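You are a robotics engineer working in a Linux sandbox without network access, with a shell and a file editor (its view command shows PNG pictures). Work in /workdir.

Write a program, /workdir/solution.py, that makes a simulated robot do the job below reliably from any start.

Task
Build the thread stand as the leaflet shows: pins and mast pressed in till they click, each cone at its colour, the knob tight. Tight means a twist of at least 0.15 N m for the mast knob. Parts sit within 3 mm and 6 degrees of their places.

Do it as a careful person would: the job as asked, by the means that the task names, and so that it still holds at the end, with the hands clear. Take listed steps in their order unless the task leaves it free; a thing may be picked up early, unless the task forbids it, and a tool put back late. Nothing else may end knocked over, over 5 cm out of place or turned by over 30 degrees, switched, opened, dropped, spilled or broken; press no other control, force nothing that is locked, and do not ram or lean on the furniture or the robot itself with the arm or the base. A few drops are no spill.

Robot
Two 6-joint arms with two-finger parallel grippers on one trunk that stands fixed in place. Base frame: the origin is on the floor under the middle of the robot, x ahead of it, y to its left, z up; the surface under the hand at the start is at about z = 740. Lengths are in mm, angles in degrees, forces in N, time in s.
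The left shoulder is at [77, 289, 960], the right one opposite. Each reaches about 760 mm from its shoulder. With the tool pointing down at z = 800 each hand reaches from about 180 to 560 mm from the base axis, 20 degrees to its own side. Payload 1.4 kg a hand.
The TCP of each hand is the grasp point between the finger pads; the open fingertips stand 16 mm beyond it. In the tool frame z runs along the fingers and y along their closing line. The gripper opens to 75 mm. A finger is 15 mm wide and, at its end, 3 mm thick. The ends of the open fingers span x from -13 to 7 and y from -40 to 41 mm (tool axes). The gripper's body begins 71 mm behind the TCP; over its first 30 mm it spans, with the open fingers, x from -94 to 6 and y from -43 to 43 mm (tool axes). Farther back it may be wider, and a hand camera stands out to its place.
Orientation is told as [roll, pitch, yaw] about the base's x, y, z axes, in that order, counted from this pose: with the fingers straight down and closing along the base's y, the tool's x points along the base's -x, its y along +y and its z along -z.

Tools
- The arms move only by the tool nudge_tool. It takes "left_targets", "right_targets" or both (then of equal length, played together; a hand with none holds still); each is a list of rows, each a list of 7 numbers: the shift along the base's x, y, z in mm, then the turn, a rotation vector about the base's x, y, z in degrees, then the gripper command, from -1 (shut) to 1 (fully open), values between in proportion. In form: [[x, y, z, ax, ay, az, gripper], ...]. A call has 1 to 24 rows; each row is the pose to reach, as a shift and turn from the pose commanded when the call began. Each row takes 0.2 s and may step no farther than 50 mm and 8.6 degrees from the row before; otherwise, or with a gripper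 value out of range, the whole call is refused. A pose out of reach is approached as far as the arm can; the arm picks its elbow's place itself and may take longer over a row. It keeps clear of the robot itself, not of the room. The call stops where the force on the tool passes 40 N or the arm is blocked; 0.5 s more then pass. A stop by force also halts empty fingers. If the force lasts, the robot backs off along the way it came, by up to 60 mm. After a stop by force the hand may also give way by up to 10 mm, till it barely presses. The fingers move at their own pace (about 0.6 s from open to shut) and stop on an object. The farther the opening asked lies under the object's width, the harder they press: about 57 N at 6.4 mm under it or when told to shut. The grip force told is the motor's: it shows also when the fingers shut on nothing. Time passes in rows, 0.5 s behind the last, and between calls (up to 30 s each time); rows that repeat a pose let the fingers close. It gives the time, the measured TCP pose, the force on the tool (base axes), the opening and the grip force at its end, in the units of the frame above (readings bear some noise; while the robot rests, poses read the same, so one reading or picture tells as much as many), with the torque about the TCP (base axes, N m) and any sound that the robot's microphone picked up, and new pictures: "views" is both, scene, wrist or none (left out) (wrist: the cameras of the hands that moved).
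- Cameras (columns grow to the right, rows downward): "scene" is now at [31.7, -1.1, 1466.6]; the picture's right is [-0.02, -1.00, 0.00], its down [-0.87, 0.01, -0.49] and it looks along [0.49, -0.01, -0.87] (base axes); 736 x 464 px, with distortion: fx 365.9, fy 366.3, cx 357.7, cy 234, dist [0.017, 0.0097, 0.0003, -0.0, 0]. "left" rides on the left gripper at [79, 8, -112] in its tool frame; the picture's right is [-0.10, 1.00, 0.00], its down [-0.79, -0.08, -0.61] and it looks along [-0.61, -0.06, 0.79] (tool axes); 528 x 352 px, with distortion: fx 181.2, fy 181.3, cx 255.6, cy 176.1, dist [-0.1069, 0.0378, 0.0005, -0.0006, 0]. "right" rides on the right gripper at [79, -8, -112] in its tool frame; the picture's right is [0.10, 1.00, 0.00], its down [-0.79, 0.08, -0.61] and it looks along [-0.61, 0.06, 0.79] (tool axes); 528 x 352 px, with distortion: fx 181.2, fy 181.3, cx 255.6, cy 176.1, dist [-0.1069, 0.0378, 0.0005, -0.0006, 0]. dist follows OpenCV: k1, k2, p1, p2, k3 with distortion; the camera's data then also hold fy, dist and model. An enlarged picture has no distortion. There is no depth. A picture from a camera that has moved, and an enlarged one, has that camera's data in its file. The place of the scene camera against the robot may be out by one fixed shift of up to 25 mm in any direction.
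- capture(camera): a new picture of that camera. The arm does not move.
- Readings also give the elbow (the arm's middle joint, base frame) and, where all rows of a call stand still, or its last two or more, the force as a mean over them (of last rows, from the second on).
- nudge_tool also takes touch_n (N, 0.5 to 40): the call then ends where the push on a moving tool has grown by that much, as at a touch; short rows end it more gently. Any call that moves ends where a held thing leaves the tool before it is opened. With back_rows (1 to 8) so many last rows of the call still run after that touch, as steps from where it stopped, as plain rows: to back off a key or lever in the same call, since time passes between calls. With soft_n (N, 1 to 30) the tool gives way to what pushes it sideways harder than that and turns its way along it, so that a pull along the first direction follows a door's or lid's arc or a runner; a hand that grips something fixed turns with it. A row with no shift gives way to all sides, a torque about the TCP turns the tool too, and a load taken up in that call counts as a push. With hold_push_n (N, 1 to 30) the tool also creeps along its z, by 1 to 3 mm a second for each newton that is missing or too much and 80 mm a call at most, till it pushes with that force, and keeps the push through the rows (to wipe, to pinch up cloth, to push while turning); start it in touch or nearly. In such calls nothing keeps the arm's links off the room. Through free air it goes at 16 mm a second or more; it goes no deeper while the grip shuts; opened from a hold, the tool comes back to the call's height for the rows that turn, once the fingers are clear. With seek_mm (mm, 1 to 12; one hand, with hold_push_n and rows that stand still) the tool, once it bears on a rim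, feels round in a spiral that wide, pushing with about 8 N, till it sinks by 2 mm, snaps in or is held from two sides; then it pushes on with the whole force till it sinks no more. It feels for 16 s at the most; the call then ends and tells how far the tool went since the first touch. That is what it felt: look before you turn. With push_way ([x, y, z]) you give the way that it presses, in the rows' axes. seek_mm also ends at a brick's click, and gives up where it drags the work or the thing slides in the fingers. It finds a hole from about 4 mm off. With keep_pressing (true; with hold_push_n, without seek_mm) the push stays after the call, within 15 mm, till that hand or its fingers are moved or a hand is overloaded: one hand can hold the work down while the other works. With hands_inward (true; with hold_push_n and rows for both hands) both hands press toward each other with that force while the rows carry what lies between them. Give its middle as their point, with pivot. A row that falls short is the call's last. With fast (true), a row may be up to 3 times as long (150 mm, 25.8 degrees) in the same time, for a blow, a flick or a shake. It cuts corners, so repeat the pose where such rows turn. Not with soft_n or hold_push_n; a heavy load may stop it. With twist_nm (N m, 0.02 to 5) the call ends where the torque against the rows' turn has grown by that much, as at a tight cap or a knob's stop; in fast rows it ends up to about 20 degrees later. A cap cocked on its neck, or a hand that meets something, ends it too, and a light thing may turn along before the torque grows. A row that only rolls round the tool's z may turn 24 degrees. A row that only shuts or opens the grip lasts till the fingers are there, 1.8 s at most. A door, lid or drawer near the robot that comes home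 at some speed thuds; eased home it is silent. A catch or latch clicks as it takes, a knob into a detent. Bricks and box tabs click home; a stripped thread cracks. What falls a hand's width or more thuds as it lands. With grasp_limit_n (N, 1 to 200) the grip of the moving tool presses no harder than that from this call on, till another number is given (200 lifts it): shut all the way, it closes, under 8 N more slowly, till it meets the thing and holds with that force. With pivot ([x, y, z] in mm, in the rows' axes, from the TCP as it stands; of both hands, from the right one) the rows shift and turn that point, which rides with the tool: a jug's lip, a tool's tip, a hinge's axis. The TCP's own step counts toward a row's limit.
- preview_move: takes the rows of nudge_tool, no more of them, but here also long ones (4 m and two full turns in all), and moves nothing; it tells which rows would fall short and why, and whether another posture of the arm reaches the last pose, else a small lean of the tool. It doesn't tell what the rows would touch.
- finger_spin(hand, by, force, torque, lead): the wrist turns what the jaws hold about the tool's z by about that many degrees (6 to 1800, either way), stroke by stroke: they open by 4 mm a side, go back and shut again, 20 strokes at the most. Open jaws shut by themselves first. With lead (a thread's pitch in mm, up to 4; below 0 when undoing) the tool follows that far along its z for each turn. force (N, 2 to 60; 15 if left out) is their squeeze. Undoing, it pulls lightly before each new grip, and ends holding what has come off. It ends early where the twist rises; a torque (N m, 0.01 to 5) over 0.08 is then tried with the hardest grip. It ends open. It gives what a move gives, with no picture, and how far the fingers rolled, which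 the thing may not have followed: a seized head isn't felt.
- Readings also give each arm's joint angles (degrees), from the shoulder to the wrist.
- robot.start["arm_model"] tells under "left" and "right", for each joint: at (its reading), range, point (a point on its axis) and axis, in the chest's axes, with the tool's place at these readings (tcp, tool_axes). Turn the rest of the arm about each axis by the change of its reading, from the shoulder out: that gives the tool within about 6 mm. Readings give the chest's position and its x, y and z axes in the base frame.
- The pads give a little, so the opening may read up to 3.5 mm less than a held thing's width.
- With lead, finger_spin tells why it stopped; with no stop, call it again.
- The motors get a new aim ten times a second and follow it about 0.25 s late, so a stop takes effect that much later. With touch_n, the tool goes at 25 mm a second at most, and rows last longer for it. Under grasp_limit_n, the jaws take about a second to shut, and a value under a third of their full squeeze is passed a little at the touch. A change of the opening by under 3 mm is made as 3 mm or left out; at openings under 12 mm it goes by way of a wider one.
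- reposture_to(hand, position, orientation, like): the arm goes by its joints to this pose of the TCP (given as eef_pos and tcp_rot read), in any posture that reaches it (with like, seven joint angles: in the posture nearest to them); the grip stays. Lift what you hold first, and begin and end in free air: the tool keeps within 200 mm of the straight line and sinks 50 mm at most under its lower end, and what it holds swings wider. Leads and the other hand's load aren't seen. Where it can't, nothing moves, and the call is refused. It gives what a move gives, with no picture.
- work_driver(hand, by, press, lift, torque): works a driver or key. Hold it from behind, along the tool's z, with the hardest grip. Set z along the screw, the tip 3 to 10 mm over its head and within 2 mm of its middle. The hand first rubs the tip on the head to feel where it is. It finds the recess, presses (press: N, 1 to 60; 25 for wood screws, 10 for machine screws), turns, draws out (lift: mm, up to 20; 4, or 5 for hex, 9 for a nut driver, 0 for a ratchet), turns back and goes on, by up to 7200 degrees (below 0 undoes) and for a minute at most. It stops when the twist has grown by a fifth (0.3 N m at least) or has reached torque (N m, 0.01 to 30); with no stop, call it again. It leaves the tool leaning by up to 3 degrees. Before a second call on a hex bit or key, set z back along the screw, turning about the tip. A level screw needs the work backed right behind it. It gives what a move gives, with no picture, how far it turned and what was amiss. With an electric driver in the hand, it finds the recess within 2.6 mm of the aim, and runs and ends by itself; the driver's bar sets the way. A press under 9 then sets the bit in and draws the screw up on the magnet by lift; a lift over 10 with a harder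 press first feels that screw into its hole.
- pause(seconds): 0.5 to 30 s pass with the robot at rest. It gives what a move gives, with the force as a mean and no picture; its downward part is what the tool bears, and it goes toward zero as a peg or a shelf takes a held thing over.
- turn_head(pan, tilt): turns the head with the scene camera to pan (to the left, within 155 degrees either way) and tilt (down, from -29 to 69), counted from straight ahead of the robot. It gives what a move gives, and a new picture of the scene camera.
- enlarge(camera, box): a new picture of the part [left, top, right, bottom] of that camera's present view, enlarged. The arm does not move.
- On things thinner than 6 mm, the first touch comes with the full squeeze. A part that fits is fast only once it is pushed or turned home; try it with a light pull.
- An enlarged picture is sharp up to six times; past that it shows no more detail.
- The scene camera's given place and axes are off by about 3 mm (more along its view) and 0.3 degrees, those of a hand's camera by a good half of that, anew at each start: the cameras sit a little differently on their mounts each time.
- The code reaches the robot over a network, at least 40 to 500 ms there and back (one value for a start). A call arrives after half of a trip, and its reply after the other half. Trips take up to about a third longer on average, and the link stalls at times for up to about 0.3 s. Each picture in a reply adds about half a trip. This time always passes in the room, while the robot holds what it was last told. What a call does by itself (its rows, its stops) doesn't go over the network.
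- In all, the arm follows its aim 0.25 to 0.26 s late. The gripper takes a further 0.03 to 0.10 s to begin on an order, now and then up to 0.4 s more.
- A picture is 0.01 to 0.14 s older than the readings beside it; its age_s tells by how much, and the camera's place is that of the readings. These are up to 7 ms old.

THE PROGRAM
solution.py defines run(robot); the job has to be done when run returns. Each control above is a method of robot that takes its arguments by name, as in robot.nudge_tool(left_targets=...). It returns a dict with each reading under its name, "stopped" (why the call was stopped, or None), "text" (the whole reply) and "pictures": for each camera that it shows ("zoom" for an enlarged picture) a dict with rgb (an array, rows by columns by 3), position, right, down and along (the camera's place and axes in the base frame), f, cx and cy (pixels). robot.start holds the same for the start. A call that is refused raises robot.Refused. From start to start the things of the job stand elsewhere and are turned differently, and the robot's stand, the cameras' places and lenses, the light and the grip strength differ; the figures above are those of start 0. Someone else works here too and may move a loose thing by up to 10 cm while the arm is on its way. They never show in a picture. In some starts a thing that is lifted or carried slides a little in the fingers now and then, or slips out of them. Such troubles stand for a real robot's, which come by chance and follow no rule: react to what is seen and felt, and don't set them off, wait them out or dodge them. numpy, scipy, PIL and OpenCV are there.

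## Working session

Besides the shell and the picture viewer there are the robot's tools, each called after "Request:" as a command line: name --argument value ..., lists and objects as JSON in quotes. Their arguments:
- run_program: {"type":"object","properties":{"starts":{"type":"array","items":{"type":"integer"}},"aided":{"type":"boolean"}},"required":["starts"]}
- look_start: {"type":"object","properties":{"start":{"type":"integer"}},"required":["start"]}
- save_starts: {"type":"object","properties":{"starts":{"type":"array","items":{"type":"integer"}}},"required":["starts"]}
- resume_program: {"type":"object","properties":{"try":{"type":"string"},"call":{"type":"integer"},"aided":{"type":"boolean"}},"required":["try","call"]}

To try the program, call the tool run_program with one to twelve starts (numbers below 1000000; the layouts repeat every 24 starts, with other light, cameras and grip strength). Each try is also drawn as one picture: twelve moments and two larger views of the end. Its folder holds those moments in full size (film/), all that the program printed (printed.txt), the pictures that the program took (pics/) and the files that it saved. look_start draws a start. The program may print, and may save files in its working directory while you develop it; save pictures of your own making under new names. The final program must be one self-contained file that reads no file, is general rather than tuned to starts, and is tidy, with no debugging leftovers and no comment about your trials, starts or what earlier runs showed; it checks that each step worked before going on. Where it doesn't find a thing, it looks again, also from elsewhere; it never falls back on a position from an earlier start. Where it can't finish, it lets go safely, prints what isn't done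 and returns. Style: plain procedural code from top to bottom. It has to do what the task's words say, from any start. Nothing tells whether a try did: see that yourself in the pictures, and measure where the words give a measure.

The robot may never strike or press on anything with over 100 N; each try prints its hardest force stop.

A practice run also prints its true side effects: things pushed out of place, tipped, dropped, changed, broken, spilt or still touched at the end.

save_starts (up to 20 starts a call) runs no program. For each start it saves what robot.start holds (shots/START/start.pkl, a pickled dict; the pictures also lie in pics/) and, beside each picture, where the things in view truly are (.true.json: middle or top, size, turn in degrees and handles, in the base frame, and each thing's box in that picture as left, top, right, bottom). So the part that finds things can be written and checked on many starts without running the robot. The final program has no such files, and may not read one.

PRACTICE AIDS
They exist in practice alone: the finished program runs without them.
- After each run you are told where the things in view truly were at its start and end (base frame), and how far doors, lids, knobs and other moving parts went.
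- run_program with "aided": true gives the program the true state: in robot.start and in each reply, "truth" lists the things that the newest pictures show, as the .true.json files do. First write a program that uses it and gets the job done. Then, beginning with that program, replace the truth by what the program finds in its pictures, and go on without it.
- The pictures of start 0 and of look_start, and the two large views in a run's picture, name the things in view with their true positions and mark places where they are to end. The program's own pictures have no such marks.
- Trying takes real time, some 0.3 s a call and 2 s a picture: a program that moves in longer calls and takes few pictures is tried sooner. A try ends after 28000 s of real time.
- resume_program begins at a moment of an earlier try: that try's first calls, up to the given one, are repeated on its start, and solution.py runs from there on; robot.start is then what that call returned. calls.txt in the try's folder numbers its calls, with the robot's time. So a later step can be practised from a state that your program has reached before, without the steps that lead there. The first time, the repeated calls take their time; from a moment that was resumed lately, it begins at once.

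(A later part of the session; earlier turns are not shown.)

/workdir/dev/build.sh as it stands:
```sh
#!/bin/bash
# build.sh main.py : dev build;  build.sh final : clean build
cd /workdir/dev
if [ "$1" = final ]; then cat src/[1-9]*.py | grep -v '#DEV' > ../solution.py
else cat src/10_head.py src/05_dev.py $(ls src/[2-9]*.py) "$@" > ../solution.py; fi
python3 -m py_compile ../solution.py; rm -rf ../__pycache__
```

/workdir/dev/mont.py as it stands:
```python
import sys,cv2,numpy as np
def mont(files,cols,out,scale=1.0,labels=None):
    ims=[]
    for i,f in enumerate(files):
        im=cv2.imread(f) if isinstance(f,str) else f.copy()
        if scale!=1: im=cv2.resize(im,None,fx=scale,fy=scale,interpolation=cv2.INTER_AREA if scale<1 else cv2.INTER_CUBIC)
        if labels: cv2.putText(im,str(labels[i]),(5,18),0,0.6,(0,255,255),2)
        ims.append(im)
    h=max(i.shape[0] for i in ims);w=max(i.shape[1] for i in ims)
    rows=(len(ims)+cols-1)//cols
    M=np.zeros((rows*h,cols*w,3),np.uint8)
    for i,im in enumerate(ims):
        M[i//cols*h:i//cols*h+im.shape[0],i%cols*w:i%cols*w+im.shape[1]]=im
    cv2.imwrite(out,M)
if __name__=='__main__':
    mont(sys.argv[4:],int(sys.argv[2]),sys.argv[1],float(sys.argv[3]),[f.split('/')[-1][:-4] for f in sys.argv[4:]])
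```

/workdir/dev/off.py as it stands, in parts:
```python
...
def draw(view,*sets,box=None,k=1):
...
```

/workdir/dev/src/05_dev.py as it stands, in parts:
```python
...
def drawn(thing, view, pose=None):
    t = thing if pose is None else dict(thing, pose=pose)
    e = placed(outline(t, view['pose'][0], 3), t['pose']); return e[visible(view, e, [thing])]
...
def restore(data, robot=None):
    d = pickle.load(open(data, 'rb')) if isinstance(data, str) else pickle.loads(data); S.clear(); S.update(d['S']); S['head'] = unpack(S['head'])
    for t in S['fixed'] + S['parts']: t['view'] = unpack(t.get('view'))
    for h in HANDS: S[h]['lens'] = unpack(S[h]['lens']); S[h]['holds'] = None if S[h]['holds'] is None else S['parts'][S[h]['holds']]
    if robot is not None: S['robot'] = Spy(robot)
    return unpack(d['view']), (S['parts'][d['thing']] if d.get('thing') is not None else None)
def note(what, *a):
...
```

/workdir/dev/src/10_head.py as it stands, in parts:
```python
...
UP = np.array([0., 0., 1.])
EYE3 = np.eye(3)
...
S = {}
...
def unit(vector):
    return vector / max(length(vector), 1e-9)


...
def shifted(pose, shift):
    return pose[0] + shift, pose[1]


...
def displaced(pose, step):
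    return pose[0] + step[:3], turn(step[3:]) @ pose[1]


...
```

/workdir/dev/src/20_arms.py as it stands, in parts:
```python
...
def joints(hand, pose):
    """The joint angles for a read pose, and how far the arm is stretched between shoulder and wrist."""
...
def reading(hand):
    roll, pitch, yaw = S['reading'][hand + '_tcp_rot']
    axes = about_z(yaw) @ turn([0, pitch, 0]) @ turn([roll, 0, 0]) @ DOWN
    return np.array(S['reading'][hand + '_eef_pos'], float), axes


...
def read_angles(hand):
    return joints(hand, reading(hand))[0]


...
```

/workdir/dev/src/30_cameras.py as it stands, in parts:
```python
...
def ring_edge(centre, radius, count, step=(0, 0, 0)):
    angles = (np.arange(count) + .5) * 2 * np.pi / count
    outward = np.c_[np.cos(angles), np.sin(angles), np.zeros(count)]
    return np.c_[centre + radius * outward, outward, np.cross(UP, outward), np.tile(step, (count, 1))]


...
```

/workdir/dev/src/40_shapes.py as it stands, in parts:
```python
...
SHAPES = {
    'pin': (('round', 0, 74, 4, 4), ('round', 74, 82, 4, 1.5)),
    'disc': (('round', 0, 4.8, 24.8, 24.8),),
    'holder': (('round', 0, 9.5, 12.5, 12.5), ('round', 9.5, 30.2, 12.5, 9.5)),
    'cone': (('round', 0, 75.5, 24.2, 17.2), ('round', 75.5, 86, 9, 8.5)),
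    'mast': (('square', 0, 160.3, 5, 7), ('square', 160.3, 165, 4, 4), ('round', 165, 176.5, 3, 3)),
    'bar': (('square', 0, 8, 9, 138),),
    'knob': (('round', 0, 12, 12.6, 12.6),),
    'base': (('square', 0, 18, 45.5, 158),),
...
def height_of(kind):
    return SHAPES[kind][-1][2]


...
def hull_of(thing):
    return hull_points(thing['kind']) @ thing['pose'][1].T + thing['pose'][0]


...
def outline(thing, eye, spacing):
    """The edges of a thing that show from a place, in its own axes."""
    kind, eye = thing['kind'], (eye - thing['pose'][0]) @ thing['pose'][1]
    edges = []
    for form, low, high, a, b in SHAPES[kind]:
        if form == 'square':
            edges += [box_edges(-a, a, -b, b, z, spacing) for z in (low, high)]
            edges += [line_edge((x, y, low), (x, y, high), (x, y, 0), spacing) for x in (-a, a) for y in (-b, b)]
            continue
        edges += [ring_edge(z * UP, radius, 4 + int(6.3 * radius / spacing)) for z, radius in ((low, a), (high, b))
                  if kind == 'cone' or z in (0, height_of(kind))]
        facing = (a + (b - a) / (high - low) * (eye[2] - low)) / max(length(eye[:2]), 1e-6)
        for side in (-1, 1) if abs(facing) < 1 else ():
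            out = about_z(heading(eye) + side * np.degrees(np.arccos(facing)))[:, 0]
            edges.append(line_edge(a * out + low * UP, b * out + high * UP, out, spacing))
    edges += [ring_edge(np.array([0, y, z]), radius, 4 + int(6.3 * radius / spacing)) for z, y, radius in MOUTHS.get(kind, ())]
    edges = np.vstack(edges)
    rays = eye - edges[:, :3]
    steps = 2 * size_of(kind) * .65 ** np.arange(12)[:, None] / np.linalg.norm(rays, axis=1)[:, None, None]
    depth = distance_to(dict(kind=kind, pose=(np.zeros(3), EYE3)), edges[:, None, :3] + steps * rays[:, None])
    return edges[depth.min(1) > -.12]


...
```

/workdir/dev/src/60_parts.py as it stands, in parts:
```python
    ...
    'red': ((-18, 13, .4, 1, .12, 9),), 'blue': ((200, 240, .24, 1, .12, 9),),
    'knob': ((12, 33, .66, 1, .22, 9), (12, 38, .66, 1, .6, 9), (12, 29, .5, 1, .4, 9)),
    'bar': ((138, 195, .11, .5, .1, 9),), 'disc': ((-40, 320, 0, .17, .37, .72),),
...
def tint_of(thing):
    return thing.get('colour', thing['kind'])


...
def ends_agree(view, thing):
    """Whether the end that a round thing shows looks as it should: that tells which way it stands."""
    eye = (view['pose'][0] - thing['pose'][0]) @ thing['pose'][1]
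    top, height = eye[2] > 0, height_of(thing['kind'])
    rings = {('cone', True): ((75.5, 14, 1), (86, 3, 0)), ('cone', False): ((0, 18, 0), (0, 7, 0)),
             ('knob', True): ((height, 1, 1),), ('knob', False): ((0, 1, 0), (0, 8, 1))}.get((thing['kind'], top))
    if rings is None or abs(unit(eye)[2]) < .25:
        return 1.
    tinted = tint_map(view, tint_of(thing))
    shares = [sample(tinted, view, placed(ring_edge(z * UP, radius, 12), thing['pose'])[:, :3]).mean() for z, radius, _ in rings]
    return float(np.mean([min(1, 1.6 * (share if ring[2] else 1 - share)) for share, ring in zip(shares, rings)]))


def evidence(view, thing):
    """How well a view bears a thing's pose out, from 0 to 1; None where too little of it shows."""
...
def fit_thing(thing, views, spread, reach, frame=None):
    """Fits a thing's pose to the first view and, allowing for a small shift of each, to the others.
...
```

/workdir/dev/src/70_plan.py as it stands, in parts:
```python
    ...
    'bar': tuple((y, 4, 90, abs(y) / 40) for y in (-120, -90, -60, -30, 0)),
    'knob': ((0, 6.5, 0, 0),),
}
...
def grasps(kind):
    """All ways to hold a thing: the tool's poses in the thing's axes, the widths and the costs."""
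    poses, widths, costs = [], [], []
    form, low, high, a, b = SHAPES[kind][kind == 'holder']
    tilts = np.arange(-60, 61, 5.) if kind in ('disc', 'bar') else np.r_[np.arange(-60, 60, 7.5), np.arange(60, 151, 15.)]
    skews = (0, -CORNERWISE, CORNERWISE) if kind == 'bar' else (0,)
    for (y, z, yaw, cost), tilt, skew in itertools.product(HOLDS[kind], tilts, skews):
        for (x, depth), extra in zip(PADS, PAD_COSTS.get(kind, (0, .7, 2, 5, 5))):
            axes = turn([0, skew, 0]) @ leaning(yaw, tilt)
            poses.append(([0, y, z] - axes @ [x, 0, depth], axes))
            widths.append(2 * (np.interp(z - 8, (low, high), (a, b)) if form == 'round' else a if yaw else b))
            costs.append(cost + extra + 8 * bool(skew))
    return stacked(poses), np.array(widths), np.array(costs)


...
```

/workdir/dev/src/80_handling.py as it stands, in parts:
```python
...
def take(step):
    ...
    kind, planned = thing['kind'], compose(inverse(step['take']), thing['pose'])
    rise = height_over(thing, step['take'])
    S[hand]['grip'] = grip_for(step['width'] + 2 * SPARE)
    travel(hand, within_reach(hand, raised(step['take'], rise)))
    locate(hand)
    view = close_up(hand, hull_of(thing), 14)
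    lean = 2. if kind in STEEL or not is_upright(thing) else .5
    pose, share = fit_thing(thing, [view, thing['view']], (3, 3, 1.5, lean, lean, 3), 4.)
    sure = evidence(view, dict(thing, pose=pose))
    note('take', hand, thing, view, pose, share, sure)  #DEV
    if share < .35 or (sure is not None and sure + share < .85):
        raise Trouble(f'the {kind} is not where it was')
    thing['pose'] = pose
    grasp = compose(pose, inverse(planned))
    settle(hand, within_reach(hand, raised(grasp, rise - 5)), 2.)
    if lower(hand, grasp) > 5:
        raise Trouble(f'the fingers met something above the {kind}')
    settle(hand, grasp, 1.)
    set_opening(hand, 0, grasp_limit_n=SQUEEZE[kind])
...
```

View /workdir/dev/a.png

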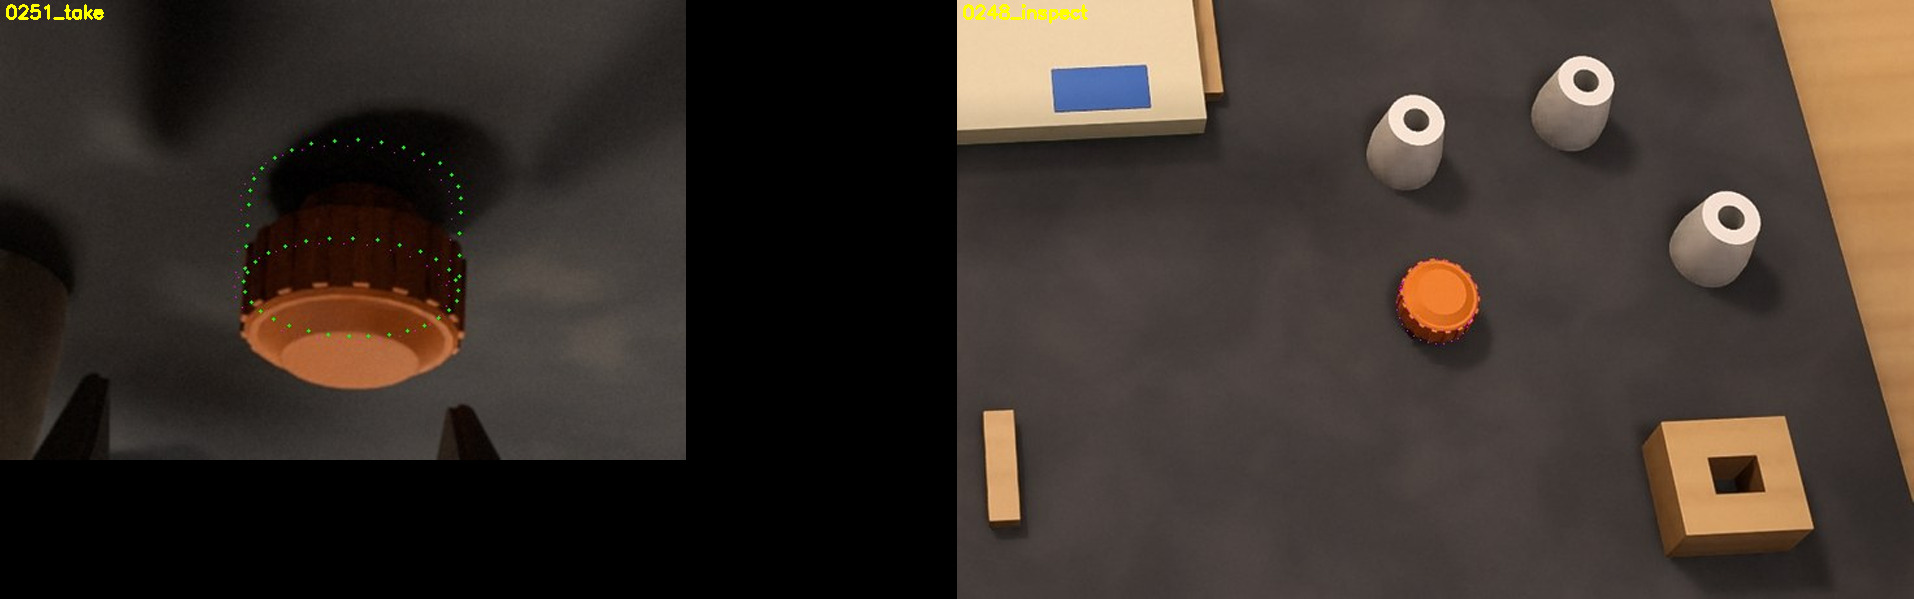

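```bash
cd /workdir/dev; cat > q.py <<'E'
from off import *
v,t=restore(glob.glob('/workdir/runs/015*/*_take.pkl')[0]); hv=t['view']
def ray(view,px):
    d=view['pose'][1]@np.r_[(np.array(px)-[view['cx'],view['cy']])/view['f'],1]; return view['pose'][0],unit(d)
def tri(a,b):
    A=sum(EYE3-np.outer(d,d) for p,d in (a,b)); B=sum((EYE3-np.outer(d,d))@p for p,d in (a,b)); return np.linalg.solve(A,B)
c=tri(ray(v,(350/1.3,360/1.3)),ray(hv,((1442-957)/1.3,291/1.3))); print(c-[0,0,751], c-t['pose'][0])
c0=np.r_[c[:2],751]
rings=[(0,7),(7,7),(7,12.6),(18,12.6),(18,11.6),(c[2]-751,7.7)]
E=np.vstack([ring_edge(c0+z*UP,r,40) for z,r in rings])
v['rgb']=(255*(v['rgb']/255)**.5).astype(np.uint8)
mont([draw(v,box=E[:,:3]),draw(v,E,box=E[:,:3]),draw(hv,E,box=E[:,:3])],3,'a.png')
E
python3 q.py
```

```text
[ 307.3 -176.1   19.9] [-1.6  0.9 19.9]
```

View /workdir/dev/a.png

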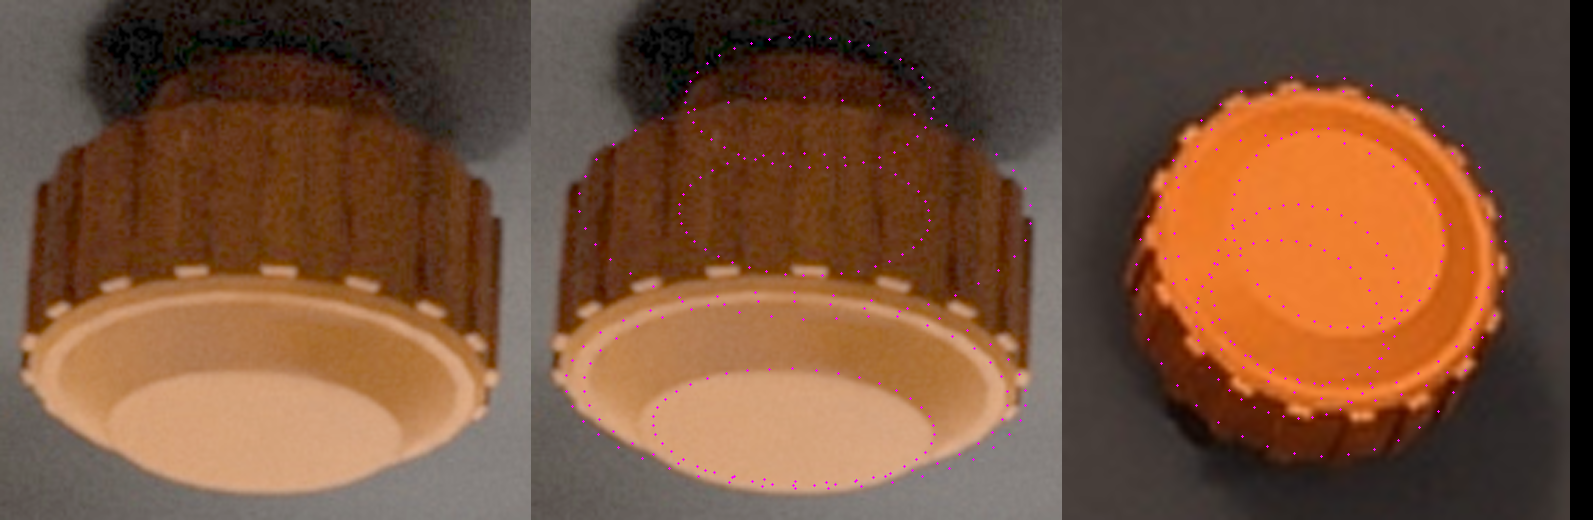

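```bash
cd /workdir/dev; python3 - <<'E'
s=open('src/40_shapes.py').read()
s=s.replace("""    'knob': (('round', 0, 12, 12.6, 12.6),),""","""    'knob': (('round', 0, 6, 7, 7), ('round', 6, 16.3, 12.7, 12.7), ('round', 16.3, 19.3, 11.5, 7.9)),""")
s=s.replace("if kind == 'cone' or z in (0, height_of(kind))]","if kind in ('cone', 'knob') or z in (0, height_of(kind))]")
open('src/40_shapes.py','w').write(s)
s=open('src/60_parts.py').read()
s=s.replace("('knob', False): ((0, 1, 0), (0, 8, 1))","('knob', False): ((0, 1, 0), (0, 5.5, 1))")
s=s.replace("'knob': ((12, 33, .66, 1, .22, 9),","'knob': ((12, 33, .66, 1, .22, 9), (8, 24, .8, 1, .1, 9),")
open('src/60_parts.py','w').write(s)
s=open('src/70_plan.py').read()
s=s.replace("""    form, low, high, a, b = SHAPES[kind][kind == 'holder']
""","""    form, low, high, a, b = SHAPES[kind][kind in ('holder', 'knob')]
""").replace("'knob': ((0, 6.5, 0, 0),),","'knob': ((0, 11.5, 0, 0),),")
open('src/70_plan.py','w').write(s)
E
cat > q.py <<'E'
from off import *
rng=np.random.default_rng(0)
for f in sorted(glob.glob('/workdir/runs/01[45]*/*_take.pkl')):
    v,t=restore(f); p0=t['pose']; o=[]
    p,sh=fit_thing(t,[v,t['view']],(3,3,1.5,.5,.5,3),4.); _,s1=fit_thing(dict(t,pose=p),[v],(.3,)*6,.5) if 0 else (0,0)
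    t['pose']=p; s1=fit_thing(t,[v],(1,1,1,.5,.5,1),1.)[1]; e=evidence(v,t)
    for k in range(12):
        a=rng.uniform(0,6.3); t['pose']=shifted(p0,rng.uniform(8,25)*np.array([np.cos(a),np.sin(a),0])); o.append(fit_thing(t,[v],(3,3,1.5,.5,.5,3),4.)[1])
    print(tint_of(t),round(sh,2),round(s1,2),e,(np.sort(o)*100).round())
    if t['kind']=='knob': t['pose']=p; mont([draw(v,drawn(t,v),box=hull_of(t)),draw(t['view'],drawn(t,t['view']),box=hull_of(t))],2,'a.png')
E
python3 q.py
```

```text
pin 0.91 0.96 0.95652174949646 [ 7.  7.  8. 13. 20. 28. 34. 34. 38. 40. 73. 79.]
disc 0.81 0.71 0.3166666626930237 [3. 4. 4. 4. 4. 5. 6. 6. 6. 6. 7. 7.]
holder 0.87 0.82 0.4000000059604645 [ 2.  2.  4.  4.  6.  7.  7.  8. 14. 14. 16. 17.]
yellow 0.72 0.71 0.9574519395828247 [ 3.  4.  6.  6.  7.  7.  8. 11. 14. 15. 15. 21.]
mast 0.81 0.8 0.9278233647346497 [ 8. 13. 17. 48. 50. 52. 52. 52. 58. 61. 73. 75.]
bar 0.91 0.97 0.7675226330757141 [19. 24. 24. 24. 25. 25. 25. 34. 34. 46. 79. 82.]
knob 0.59 0.55 0.8216437697410583 [4. 4. 4. 4. 5. 7. 7. 7. 8. 8. 9. 9.]
```

```bash
cd /workdir/dev; python3 - <<'E'
s=open('src/80_handling.py').read()
s=s.replace("""    sure = evidence(view, dict(thing, pose=pose))
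    note('take', hand, thing, view, pose, share, sure)  #DEV
    if share < .35 or (sure is not None and sure + share < .85):""","""    note('take', hand, thing, view, pose, share, 0)  #DEV
    if share < .4:""")
open('src/80_handling.py','w').write(s)
E
./build.sh x5.py
```

```text
(no output)
```

Request:
resume_program --try "014_start13" --call 246

```text
start 13: the program ran to its end; ended at 571 s after 92 calls; force stops 0; side effects: none; picture: runs/016_start13/film.png
truly, at the start (base frame, mm): felt disc middle [330.0, 385.0, 761.0], turned -90.0 degrees; cone holder middle [375.0, -168.0, 766.0], turned -86.0 degrees; yellow overlock cone middle [425.0, 403.0, 793.0], turned 90.0 degrees; felt disc middle [330.0, 300.0, 761.0], turned -90.0 degrees; cone holder middle [298.0, -116.0, 766.0], turned -33.0 degrees; green overlock cone middle [541.0, 420.0, 793.0], turned -57.0 degrees; felt disc middle [245.0, 385.0, 761.0], turned -90.0 degrees; cone holder middle [334.0, -267.0, 766.0], turned 99.0 degrees; red overlock cone middle [415.0, 300.0, 793.0], turned -90.0 degrees; felt disc middle [245.0, 300.0, 761.0], turned -90.0 degrees; cone holder middle [387.0, -229.0, 766.0], turned 3.0 degrees; blue overlock cone middle [512.0, 278.0, 793.0], turned -163.0 degrees; thread guide bar middle [270.0, 70.0, 763.0], turned -90.0 degrees; spool pin middle [495.0, -152.0, 792.0], turned -90.0 degrees; spool pin middle [495.0, -197.0, 792.0], turned -90.0 degrees; spool pin middle [495.0, -242.0, 792.0], turned -90.0 degrees
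truly, at the end (base frame, mm): felt disc middle [440.0, 111.0, 771.0], turned -137.0 degrees; cone holder middle [375.0, -168.0, 766.0], turned -86.0 degrees; yellow overlock cone middle [440.0, 113.0, 816.0], turned 44.0 degrees; felt disc middle [330.0, 300.0, 761.0], turned -90.0 degrees; green overlock cone middle [541.0, 420.0, 793.0], turned -57.0 degrees; felt disc middle [245.0, 385.0, 761.0], turned -90.0 degrees; cone holder middle [334.0, -267.0, 766.0], turned 99.0 degrees; red overlock cone middle [415.0, 300.0, 793.0], turned -90.0 degrees; felt disc middle [245.0, 300.0, 761.0], turned -90.0 degrees; cone holder middle [387.0, -229.0, 766.0], turned 3.0 degrees; blue overlock cone middle [512.0, 278.0, 793.0], turned -162.0 degrees; thread guide bar middle [440.0, 60.0, 921.0], turned -90.0 degrees; spool pin middle [495.0, -153.0, 792.0], turned -90.0 degrees; spool pin middle [495.0, -198.0, 792.0], turned -90.0 degrees; spool pin middle [495.0, -243.0, 792.0], turned -90.0 degrees; guide mast middle [440.0, 60.0, 846.0], turned -90.0 degrees
```

```bash
cd /workdir/runs/016*; grep -v ' found ' log.txt | cut -c1-230 | head -120
```

```text
[248 396s] say inspect knob 0.96 0.69 [-2.2  0.6 -0.  -0.1  0.  -0. ]
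[248 396s] ==== PLAN knob left 10.16 from [-123. -229.  -18.] up to [  0.   0. 156.] last grip [-4.6  4.6 20.7] tilt 23 margin 46 J [63. 59. 65. 34. 97. 16.] > tilt 23 margin 55 J [ 30.  33.  69.  65.  71. -59.] cpu 1
[248 396s] travel left 970 0 2.0 28
[251 408s] locate left [-1.   0.9 -1.8  0.   0.2  0.1] 0.75 74 
[252 408s] take knob [-1.2 -0.9  3.1 -0.4  0.1  0. ] 0.62 0
[253 411s] settle left 1 [-0.6 -0.1  0.3] [ 0.4  0.3 -0. ]
[255 414s] settle left 1 [0.6 0.4 0.3] [0.2 0.3 0.1]
[256 417s] shut left at [ 301.  -172.3  774.3] miss [-0.4 -0.1 -0.5 -0.2 -0.3 -0.1] F [0.2, 0.7, 3.9] T [0.0, -0.02, -0.03] w 23.7 g 16.3
[258 419s] yaws -28.0 140.0 172
[258 419s] travel left 970 0 2.0 14
[260 423s] locate left [-0.6  0.5 -0.3  0.2 -0.   0. ] 0.97 166 
[261 423s] held knob [-0.1 -1.9 -0.1  0.1 -0.1 -0. ] 0.65 w 23.7
[263 426s] locate left [-0.6 -0.1 -0.  -0.  -0.  -0.1] 0.97 179 
[264 426s] held knob [-0.1  0.4  0.2  0.1  0.1 -0. ] 0.64 w 23.7
[272 438s] settle left 8 [-1.7  1.2 -1.1] [0.2 0.4 0. ]
[275 438s]   SAYS nudge_tool stopped in row 4 (left hand): the force on the tool changed by as much as was asked; the commanded pose now lies on the row's line, as far along as the tool got | 
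[276 441s]   SAYS nudge_tool stopped in row 3 (left hand): the force on the tool changed by as much as was asked; the commanded pose now lies on the row's line, as far along as the tool got | 
[276 442s] left 5.45
[276 442s] down left at [425.4  55.5 950.9] miss [ 0.8 -1.4  5.5 -0.2 -0.6 -0.1] F [0.2, 1.0, 2.0] T [-0.06, 0.01, -0.01] w 23.7 g 16.8
[279 448s] stroke 0 left at [434.1  57.  949.3] miss [-1.  -1.6  3.9 -0.7  0.1  2.4] F [0.9, 0.1, 9.7] T [0.1, 0.23, 0.02] w 23.7 g 17.2
[282 451s] open left at [434.1  57.  950.5] miss [-1.  -1.6  5.1 -1.  -0.3  2.2] F [0.6, 0.9, -0.1] T [0.02, -0.03, 0.0] w 35.9 g 0.1
[286 460s] settle left 3 [ 0.3 -0.6  0.4] [-0.2 -0.  -0.2]
[287 460s] knob [1.2 0.  5.7] [ 0. -0.  1.] 0.5
[288 463s] shut left at [424.   57.2 950.4] miss [-0.6  0.3  5.   0.2  0.   0.1] F [-3.1, 1.1, -0.6] T [0.0, -0.03, 0.0] w 23.9 g 17.6
[289 467s] stroke 1 left at [435.5  58.8 949.6] miss [0.4 0.2 4.1 0.2 0.5 2.5] F [-3.7, 1.6, -0.4] T [0.04, 0.0, 0.03] w 23.9 g 17.2
[290 469s] open left at [433.9  58.9 947.8] miss [-1.2  0.3  2.3  0.4  0.8  1.9] F [2.2, -1.6, 0.9] T [0.01, 0.03, 0.04] w 35.9 g 0.1
[293 476s] settle left 2 [0.1 0.5 0.4] [-0.2 -0.3  0. ]
[294 476s] knob [ 0.3 -0.9  5.8] [-0. -0.  1.] 0.55
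[295 479s] shut left at [425.   56.8 950.6] miss [ 0.4 -0.1  5.2 -0.   0.2  0. ] F [-2.8, 2.0, -0.7] T [0.06, -0.06, 0.02] w 23.9 g 17.4
[296 483s] stroke 2 left at [434.1  58.5 949.5] miss [-1.  -0.   4.1 -0.2 -0.5  2.7] F [-1.9, 1.0, 2.5] T [0.05, 0.18, 0.06] w 24.2 g 17.2
[299 486s] open left at [432.6  59.5 948. ] miss [-2.4  0.9  2.5  0.1  0.1  2. ] F [-2.4, 1.7, -1.7] T [0.0, 0.01, 0.06] w 36.1 g 0.1
[301 491s] settle left 1 [-0.   0.3 -0.1] [-0.  -0.2  0. ]
[302 491s] knob [ 0.4 -1.6  4.9] [-0. -0.  1.] 0.58
[303 494s] shut left at [423.7  57.3 949.6] miss [-0.9  0.5  4.1  0.1  0.5 -0. ] F [-0.1, 0.7, 0.1] T [0.07, -0.05, 0.0] w 24.2 g 17.6
[304 498s] stroke 3 left at [435.4  59.9 949. ] miss [ 0.3  1.3  3.5  0.2 -0.   2.5] F [-3.1, 1.0, -0.2] T [0.15, 0.18, 0.06] w 24.2 g 17.3
[305 500s] open left at [434.6  59.7 948. ] miss [-0.4  1.2  2.5  0.   0.   1.8] F [1.7, -0.5, 0.3] T [0.01, -0.05, 0.02] w 36.1 g 0.1
[306 504s] settle left 0 [0.2 0.  0.8] [-0.1 -0.2  0.2]
[307 504s] knob [-0.1 -0.6  5.3] [-0. -0.  1.] 0.42
[308 507s] shut left at [422.7  57.6 948.7] miss [-1.9  0.8  3.2  0.3  0.4  0. ] F [-1.8, 1.0, -0.5] T [0.0, -0.04, -0.04] w 24.2 g 17.0
[309 511s] stroke 4 left at [435.4  60.  948. ] miss [ 0.3  1.4  2.5  0.3 -0.2  2.6] F [-0.9, 1.7, 0.0] T [0.06, 0.19, 0.08] w 24.2 g 17.6
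[312 514s] open left at [432.8  60.2 946.8] miss [-2.3  1.6  1.4  0.3  0.5  2.2] F [2.5, -0.6, 1.3] T [0.03, 0.01, 0.04] w 36.1 g 0.1
[315 521s] settle left 2 [ 0.2 -0.5  0.6] [-0.1  0.   0. ]
[316 521s] knob [1.3 0.2 4.9] [ 0. -0.  1.] 0.51
[317 524s] shut left at [424.6  57.3 950.7] miss [ 0.1  0.4  5.3 -0.1 -0.3  0.1] F [2.4, -1.5, 3.2] T [-0.02, 0.13, 0.0] w 23.7 g 17.0
[318 528s] stroke 5 left at [435.8  59.5 950.2] miss [0.7 0.9 4.7 0.2 0.5 2.8] F [-4.0, 2.6, -0.9] T [0.1, -0.04, 0.06] w 23.7 g 16.8
[319 529s] open left at [435.7  57.8 951.4] miss [ 0.6 -0.8  6.  -0.3  0.7  2.2] F [0.6, -1.3, 1.2] T [0.0, -0.03, 0.0] w 35.9 g 0.2
[321 535s] settle left 1 [-0.7  0.4 -0.8] [-0.   0.3 -0.2]
[322 535s] knob [ 0.7 -0.9  4.6] [-0. -0.  1.] 0.62
[323 538s] shut left at [425.5  56.4 952.2] miss [ 1.  -0.5  6.8 -0.  -0.3  0.3] F [1.6, -1.3, 0.5] T [-0.02, -0.02, 0.0] w 23.7 g 17.3
[324 542s] stroke 6 left at [434.4  58.  950.8] miss [-0.6 -0.5  5.4 -0.5  0.3  3.1] F [-2.4, 1.0, 0.7] T [0.1, 0.27, 0.06] w 23.7 g 17.2
[327 545s] open left at [434.1  59.2 950.9] miss [-1.   0.6  5.4 -0.3  0.5  2.2] F [-3.3, 1.0, -1.7] T [0.0, -0.01, 0.01] w 35.6 g 0.1
[328 549s] settle left 0 [-0.  -0.1  0.3] [-0.2  0.1 -0.2]
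[329 549s] knob [ 0.2 -0.8  4.2] [-0. -0.  1.] 0.55
[330 552s] shut left at [424.1  56.6 951. ] miss [-0.4 -0.3  5.5  0.2 -0.1  0.3] F [1.7, -0.8, 5.6] T [0.01, 0.12, -0.09] w 23.9 g 17.4
[331 556s] stroke 7 left at [435.1  58.8 950. ] miss [ 0.   0.3  4.6 -0.3  0.1  3. ] F [-1.9, 2.0, 1.8] T [0.03, 0.19, 0.04] w 23.9 g 17.7
[332 558s] open left at [434.8  59.  948.4] miss [-0.3  0.4  3.  -0.3  0.2  2.2] F [-3.8, 1.8, -0.5] T [0.03, -0.03, 0.01] w 36.1 g 0.2
[333 562s] settle left 0 [-0.9  0.3  0.5] [-0.1 -0.2 -0.3]
[334 562s] knob [ 0.4 -1.   3.5] [-0.  0.  1.] 0.59
[335 564s] travel left 1020 0 2.0 19
```

```bash
cd /workdir/dev; cat > q.py <<'E'
from off import *
np.set_printoptions(precision=2)
restore(glob.glob('/workdir/runs/016*/*_take.pkl')[0])
f=open(glob.glob('/workdir/runs/016*/trace.pkl')[0],'rb'); h='left'; c=None
while True:
    try: n,kw,r,cm=pickle.load(f)
    except EOFError: break
    if h+'_targets' not in kw: continue
    rows=np.array(kw[h+'_targets']); S['reading']=r; q=read_angles(h)
    if c is None: c=cm[h][0]; q0=q
    a0=joints(h,c)[0]; c=displaced(c,rows[-1,:6]); a=joints(h,c)[0]
    if r['stopped']: c=reading(h)
    if n<304: print(n,len(rows),round(r['time'],1),'dc',np.clip(a-a0,-9,9),'dq',np.clip(q-q0,-9,9),'lead',a-q,'STOP' if r['stopped'] else '', r[h+'_force'])
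    q0=q
E
python3 q.py
```

```text
249 24 403.7 dc [ 9.    9.   -9.   -4.1   5.12  9.  ] dq [0. 0. 0. 0. 0. 0.] lead [-0.01  1.51 -1.97  0.81  0.47  0.56]  [-2.0, 1.5, -1.3]
250 18 408.2 dc [ 9.    9.    9.   -9.    0.98  4.01] dq [ 9.    9.    9.   -9.    1.47  4.68] lead [ 0.29  0.36 -0.48  0.36 -0.02 -0.11]  [0.5, -1.0, 0.6]
253 3 410.7 dc [ 0.41 -0.65 -0.15 -0.36  0.02  0.11] dq [ 0.37 -0.21  0.14 -0.34  0.04  0.01] lead [ 0.33 -0.08 -0.77  0.34 -0.04 -0.02]  [-0.5, 0.0, -0.5]
254 6 412.9 dc [-0.03  2.86  0.93 -3.35 -0.24  0.15] dq [ 0.34  2.02  0.81 -3.13  0.04  0.09] lead [-0.04  0.76 -0.64  0.13 -0.32  0.04]  [-2.0, 1.9, -0.3]
255 3 414.4 dc [-0.27  0.12  0.59 -0.03  0.31 -0.05] dq [-0.18  0.08  0.61 -0.25  0.05 -0.02] lead [-0.12  0.8  -0.67  0.35 -0.06  0.02]  [-0.3, 0.4, 0.5]
256 2 416.6 dc [0. 0. 0. 0. 0. 0.] dq [-0.04 -0.03  0.1  -0.08 -0.01 -0.03] lead [-0.09  0.83 -0.77  0.43 -0.05  0.05]  [0.2, 0.7, 3.9]
257 1 417.6 dc [ 0.01 -0.94 -0.23  0.88  0.02 -0.05] dq [-0.08 -0.12 -0.48  0.48 -0.06  0.  ] lead [ 0.    0.01 -0.52  0.83  0.03 -0.  ]  [1.7, -3.0, -1.8]
258 2 418.9 dc [-0.08 -1.62 -1.87  3.36 -0.06  0.  ] dq [-0.01 -1.9  -1.5   2.9   0.08  0.02] lead [-0.06  0.29 -0.89  1.29 -0.1  -0.01]  [1.0, -3.1, -1.8]
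259 16 423.0 dc [-9.   -9.    9.    9.   -1.67 -4.26] dq [-9.   -9.    8.16  9.   -1.22 -3.64] lead [-0.15 -0.42  0.59 -0.24 -0.56 -0.63]  [1.6, -1.9, 2.0]
262 4 425.7 dc [-0.45 -0.58  4.81 -3.93 -0.35 -0.3 ] dq [-0.35 -0.67  4.83 -3.78 -0.13 -0.28] lead [-0.26 -0.33  0.57 -0.39 -0.78 -0.64]  [2.9, -2.1, 0.7]
265 3 428.2 dc [-0.07  0.57  0.2   0.3   0.52  0.55] dq [-0.18  0.08  0.59 -0.13  0.1   0.07] lead [-0.16  0.17  0.18  0.04 -0.36 -0.17]  [1.3, -1.6, 1.2]
266 3 429.7 dc [ 0.16 -0.51 -0.24 -0.08  0.06  0.05] dq [ 0.02 -0.11 -0.52 -0.1  -0.04 -0.05] lead [-0.01 -0.22  0.46  0.05 -0.26 -0.07]  [-0.7, 1.0, -0.5]
267 3 431.1 dc [ 0.1   0.05  0.44 -0.07 -0.03 -0.03] dq [ 0.18 -0.29  0.92  0.09  0.04  0.05] lead [-0.09  0.11 -0.03 -0.11 -0.32 -0.15]  [2.3, -2.3, 0.0]
268 3 432.6 dc [-0.1   0.52 -0.65  0.06  0.03  0.03] dq [-0.1  -0.02 -0.2  -0.1  -0.03 -0.03] lead [-0.09  0.65 -0.47  0.05 -0.26 -0.09]  [-2.2, 1.4, -1.7]
269 3 434.0 dc [ 0.05  0.3  -0.35 -0.06 -0.02 -0.02] dq [-0.03  0.38 -0.63  0.03 -0.07 -0.05] lead [-0.01  0.56 -0.19 -0.04 -0.22 -0.06]  [-3.3, 1.3, -1.6]
270 3 435.4 dc [-0.   -0.55  0.32  0.01 -0.04 -0.03] dq [ 0.   -0.04 -0.21  0.07  0.08  0.08] lead [-0.01  0.05  0.34 -0.09 -0.34 -0.17]  [0.2, -0.3, -0.5]
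271 3 436.9 dc [0.05 0.26 0.4  0.04 0.05 0.05] dq [-0.07 -0.05  0.85 -0.09 -0.08 -0.  ] lead [ 0.11  0.36 -0.1   0.05 -0.21 -0.12]  [0.8, -1.3, 0.5]
272 3 438.4 dc [ 0.09 -0.   -0.34 -0.06 -0.05 -0.  ] dq [ 0.12  0.22 -0.88  0.04  0.04 -0.03] lead [ 0.08  0.14  0.43 -0.06 -0.3  -0.08]  [-2.3, 2.5, -0.6]
275 4 441.0 dc [-0.07  0.18  2.86 -2.97 -0.12  0.08] dq [ 0.07 -0.29  2.18 -2.08  0.07  0.05] lead [-0.07  0.61  1.12 -0.95 -0.49 -0.06] STOP [-1.6, 1.1, -2.0]
276 3 442.5 dc [-0.14  0.55  0.85 -0.94 -0.44 -0.06] dq [ 0.02 -0.01  0.03 -0.02  0.01  0.02] lead [-0.16  0.55  0.82 -0.92 -0.45 -0.08] STOP [0.2, 1.0, 2.0]
279 17 448.0 dc [-4.43  9.   -9.    9.   -9.   -9.  ] dq [-4.4  9.  -9.   9.  -9.  -9. ] lead [-0.03  0.57  0.09  0.44  0.1  -0.97]  [0.9, 0.1, 9.7]
282 2 451.3 dc [0. 0. 0. 0. 0. 0.] dq [-0.03 -0.51  0.61 -0.46 -0.1  -0.26] lead [ 0.01  1.09 -0.52  0.9   0.2  -0.71]  [0.6, 0.9, -0.1]
283 18 455.8 dc [ 4.35 -9.    9.   -9.    9.    9.  ] dq [ 4.5 -9.   9.  -9.   9.   9. ] lead [-0.15  0.21 -0.17  0.49  0.35  0.48]  [-3.2, 1.3, -0.1]
284 3 457.2 dc [-0.14 -0.38 -0.06 -0.49 -0.36 -0.48] dq [-0.25  0.05 -0.46  0.11  0.03  0.11] lead [-0.04 -0.23  0.23 -0.11 -0.03 -0.11]  [-1.4, 0.2, -0.1]
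285 3 458.7 dc [0.13 0.02 0.29 0.07 0.02 0.07] dq [ 0.18 -0.15  0.81 -0.04  0.02 -0.05] lead [-0.08 -0.06 -0.29  0.   -0.03  0.02]  [-0.4, -0.9, 0.1]
286 3 460.1 dc [-0.09  0.43 -0.48 -0.03  0.01 -0.03] dq [-0.12  0.04 -0.34 -0.01 -0.    0.05] lead [-0.06  0.34 -0.44 -0.01 -0.02 -0.07]  [-3.2, 2.3, -1.2]
288 2 462.9 dc [0. 0. 0. 0. 0. 0.] dq [ 0.05 -0.02  0.06 -0.04 -0.02 -0.05] lead [-0.11  0.36 -0.5   0.03  0.   -0.02]  [-3.1, 1.1, -0.6]
289 17 467.3 dc [-4.39  9.   -9.    9.   -9.   -9.  ] dq [-4.4  9.  -9.   9.  -9.  -9. ] lead [-0.11  0.18 -0.18  0.48 -0.73 -1.19]  [-3.7, 1.6, -0.4]
290 2 468.7 dc [0. 0. 0. 0. 0. 0.] dq [ 0.08  0.14  0.16  0.3  -0.04 -0.62] lead [-0.18  0.03 -0.34  0.18 -0.69 -0.58]  [2.2, -1.6, 0.9]
291 18 473.3 dc [ 4.43 -9.    9.   -9.    9.    9.  ] dq [ 4.31 -9.    9.   -9.    9.    9.  ] lead [-0.06  0.15 -0.12  0.56  0.43  0.61]  [-2.2, 1.4, -1.0]
292 3 474.7 dc [-0.02 -0.58  0.38 -0.52 -0.45 -0.55] dq [-0.04  0.13 -0.46  0.52 -0.08  0.16] lead [-0.05 -0.55  0.72 -0.48  0.06 -0.11]  [-0.2, 0.9, -0.6]
293 3 476.2 dc [-0.04  0.07  0.32  0.34 -0.05  0.11] dq [ 0.05  0.06  0.26 -0.    0.02 -0.01] lead [-0.14 -0.54  0.78 -0.14 -0.01  0.01]  [-1.3, 0.8, -1.3]
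295 2 478.8 dc [0. 0. 0. 0. 0. 0.] dq [-0.16 -0.11  0.16 -0.2  -0.2  -0.06] lead [ 0.02 -0.43  0.62  0.06  0.19  0.08]  [-2.8, 2.0, -0.7]
296 17 483.1 dc [-4.26  9.   -9.    9.   -9.   -9.  ] dq [-4.07  9.   -9.    9.   -9.   -9.  ] lead [-0.17  0.57 -0.38  1.26 -0.44 -1.32]  [-1.9, 1.0, 2.5]
299 2 485.5 dc [0. 0. 0. 0. 0. 0.] dq [-0.04  0.44 -0.39  0.89 -0.07 -0.75] lead [-0.14  0.13  0.01  0.37 -0.37 -0.57]  [-2.4, 1.7, -1.7]
300 18 489.9 dc [ 4.29 -9.    9.   -9.    9.    9.  ] dq [ 4.09 -9.    9.   -9.    9.    9.  ] lead [0.06 0.09 0.17 0.12 0.62 0.64]  [-1.3, 1.6, -0.6]
301 3 491.4 dc [ 0.08  0.29 -0.62 -0.26 -0.52 -0.55] dq [ 0.1   0.36 -0.76  0.09  0.    0.06] lead [ 0.05  0.02  0.32 -0.24  0.09  0.03]  [-1.3, 1.2, 0.1]
303 2 494.0 dc [0. 0. 0. 0. 0. 0.] dq [-0.04  0.02  0.24  0.03 -0.08 -0.01] lead [ 0.09 -0.    0.08 -0.26  0.17  0.04]  [-0.1, 0.7, 0.1]
```

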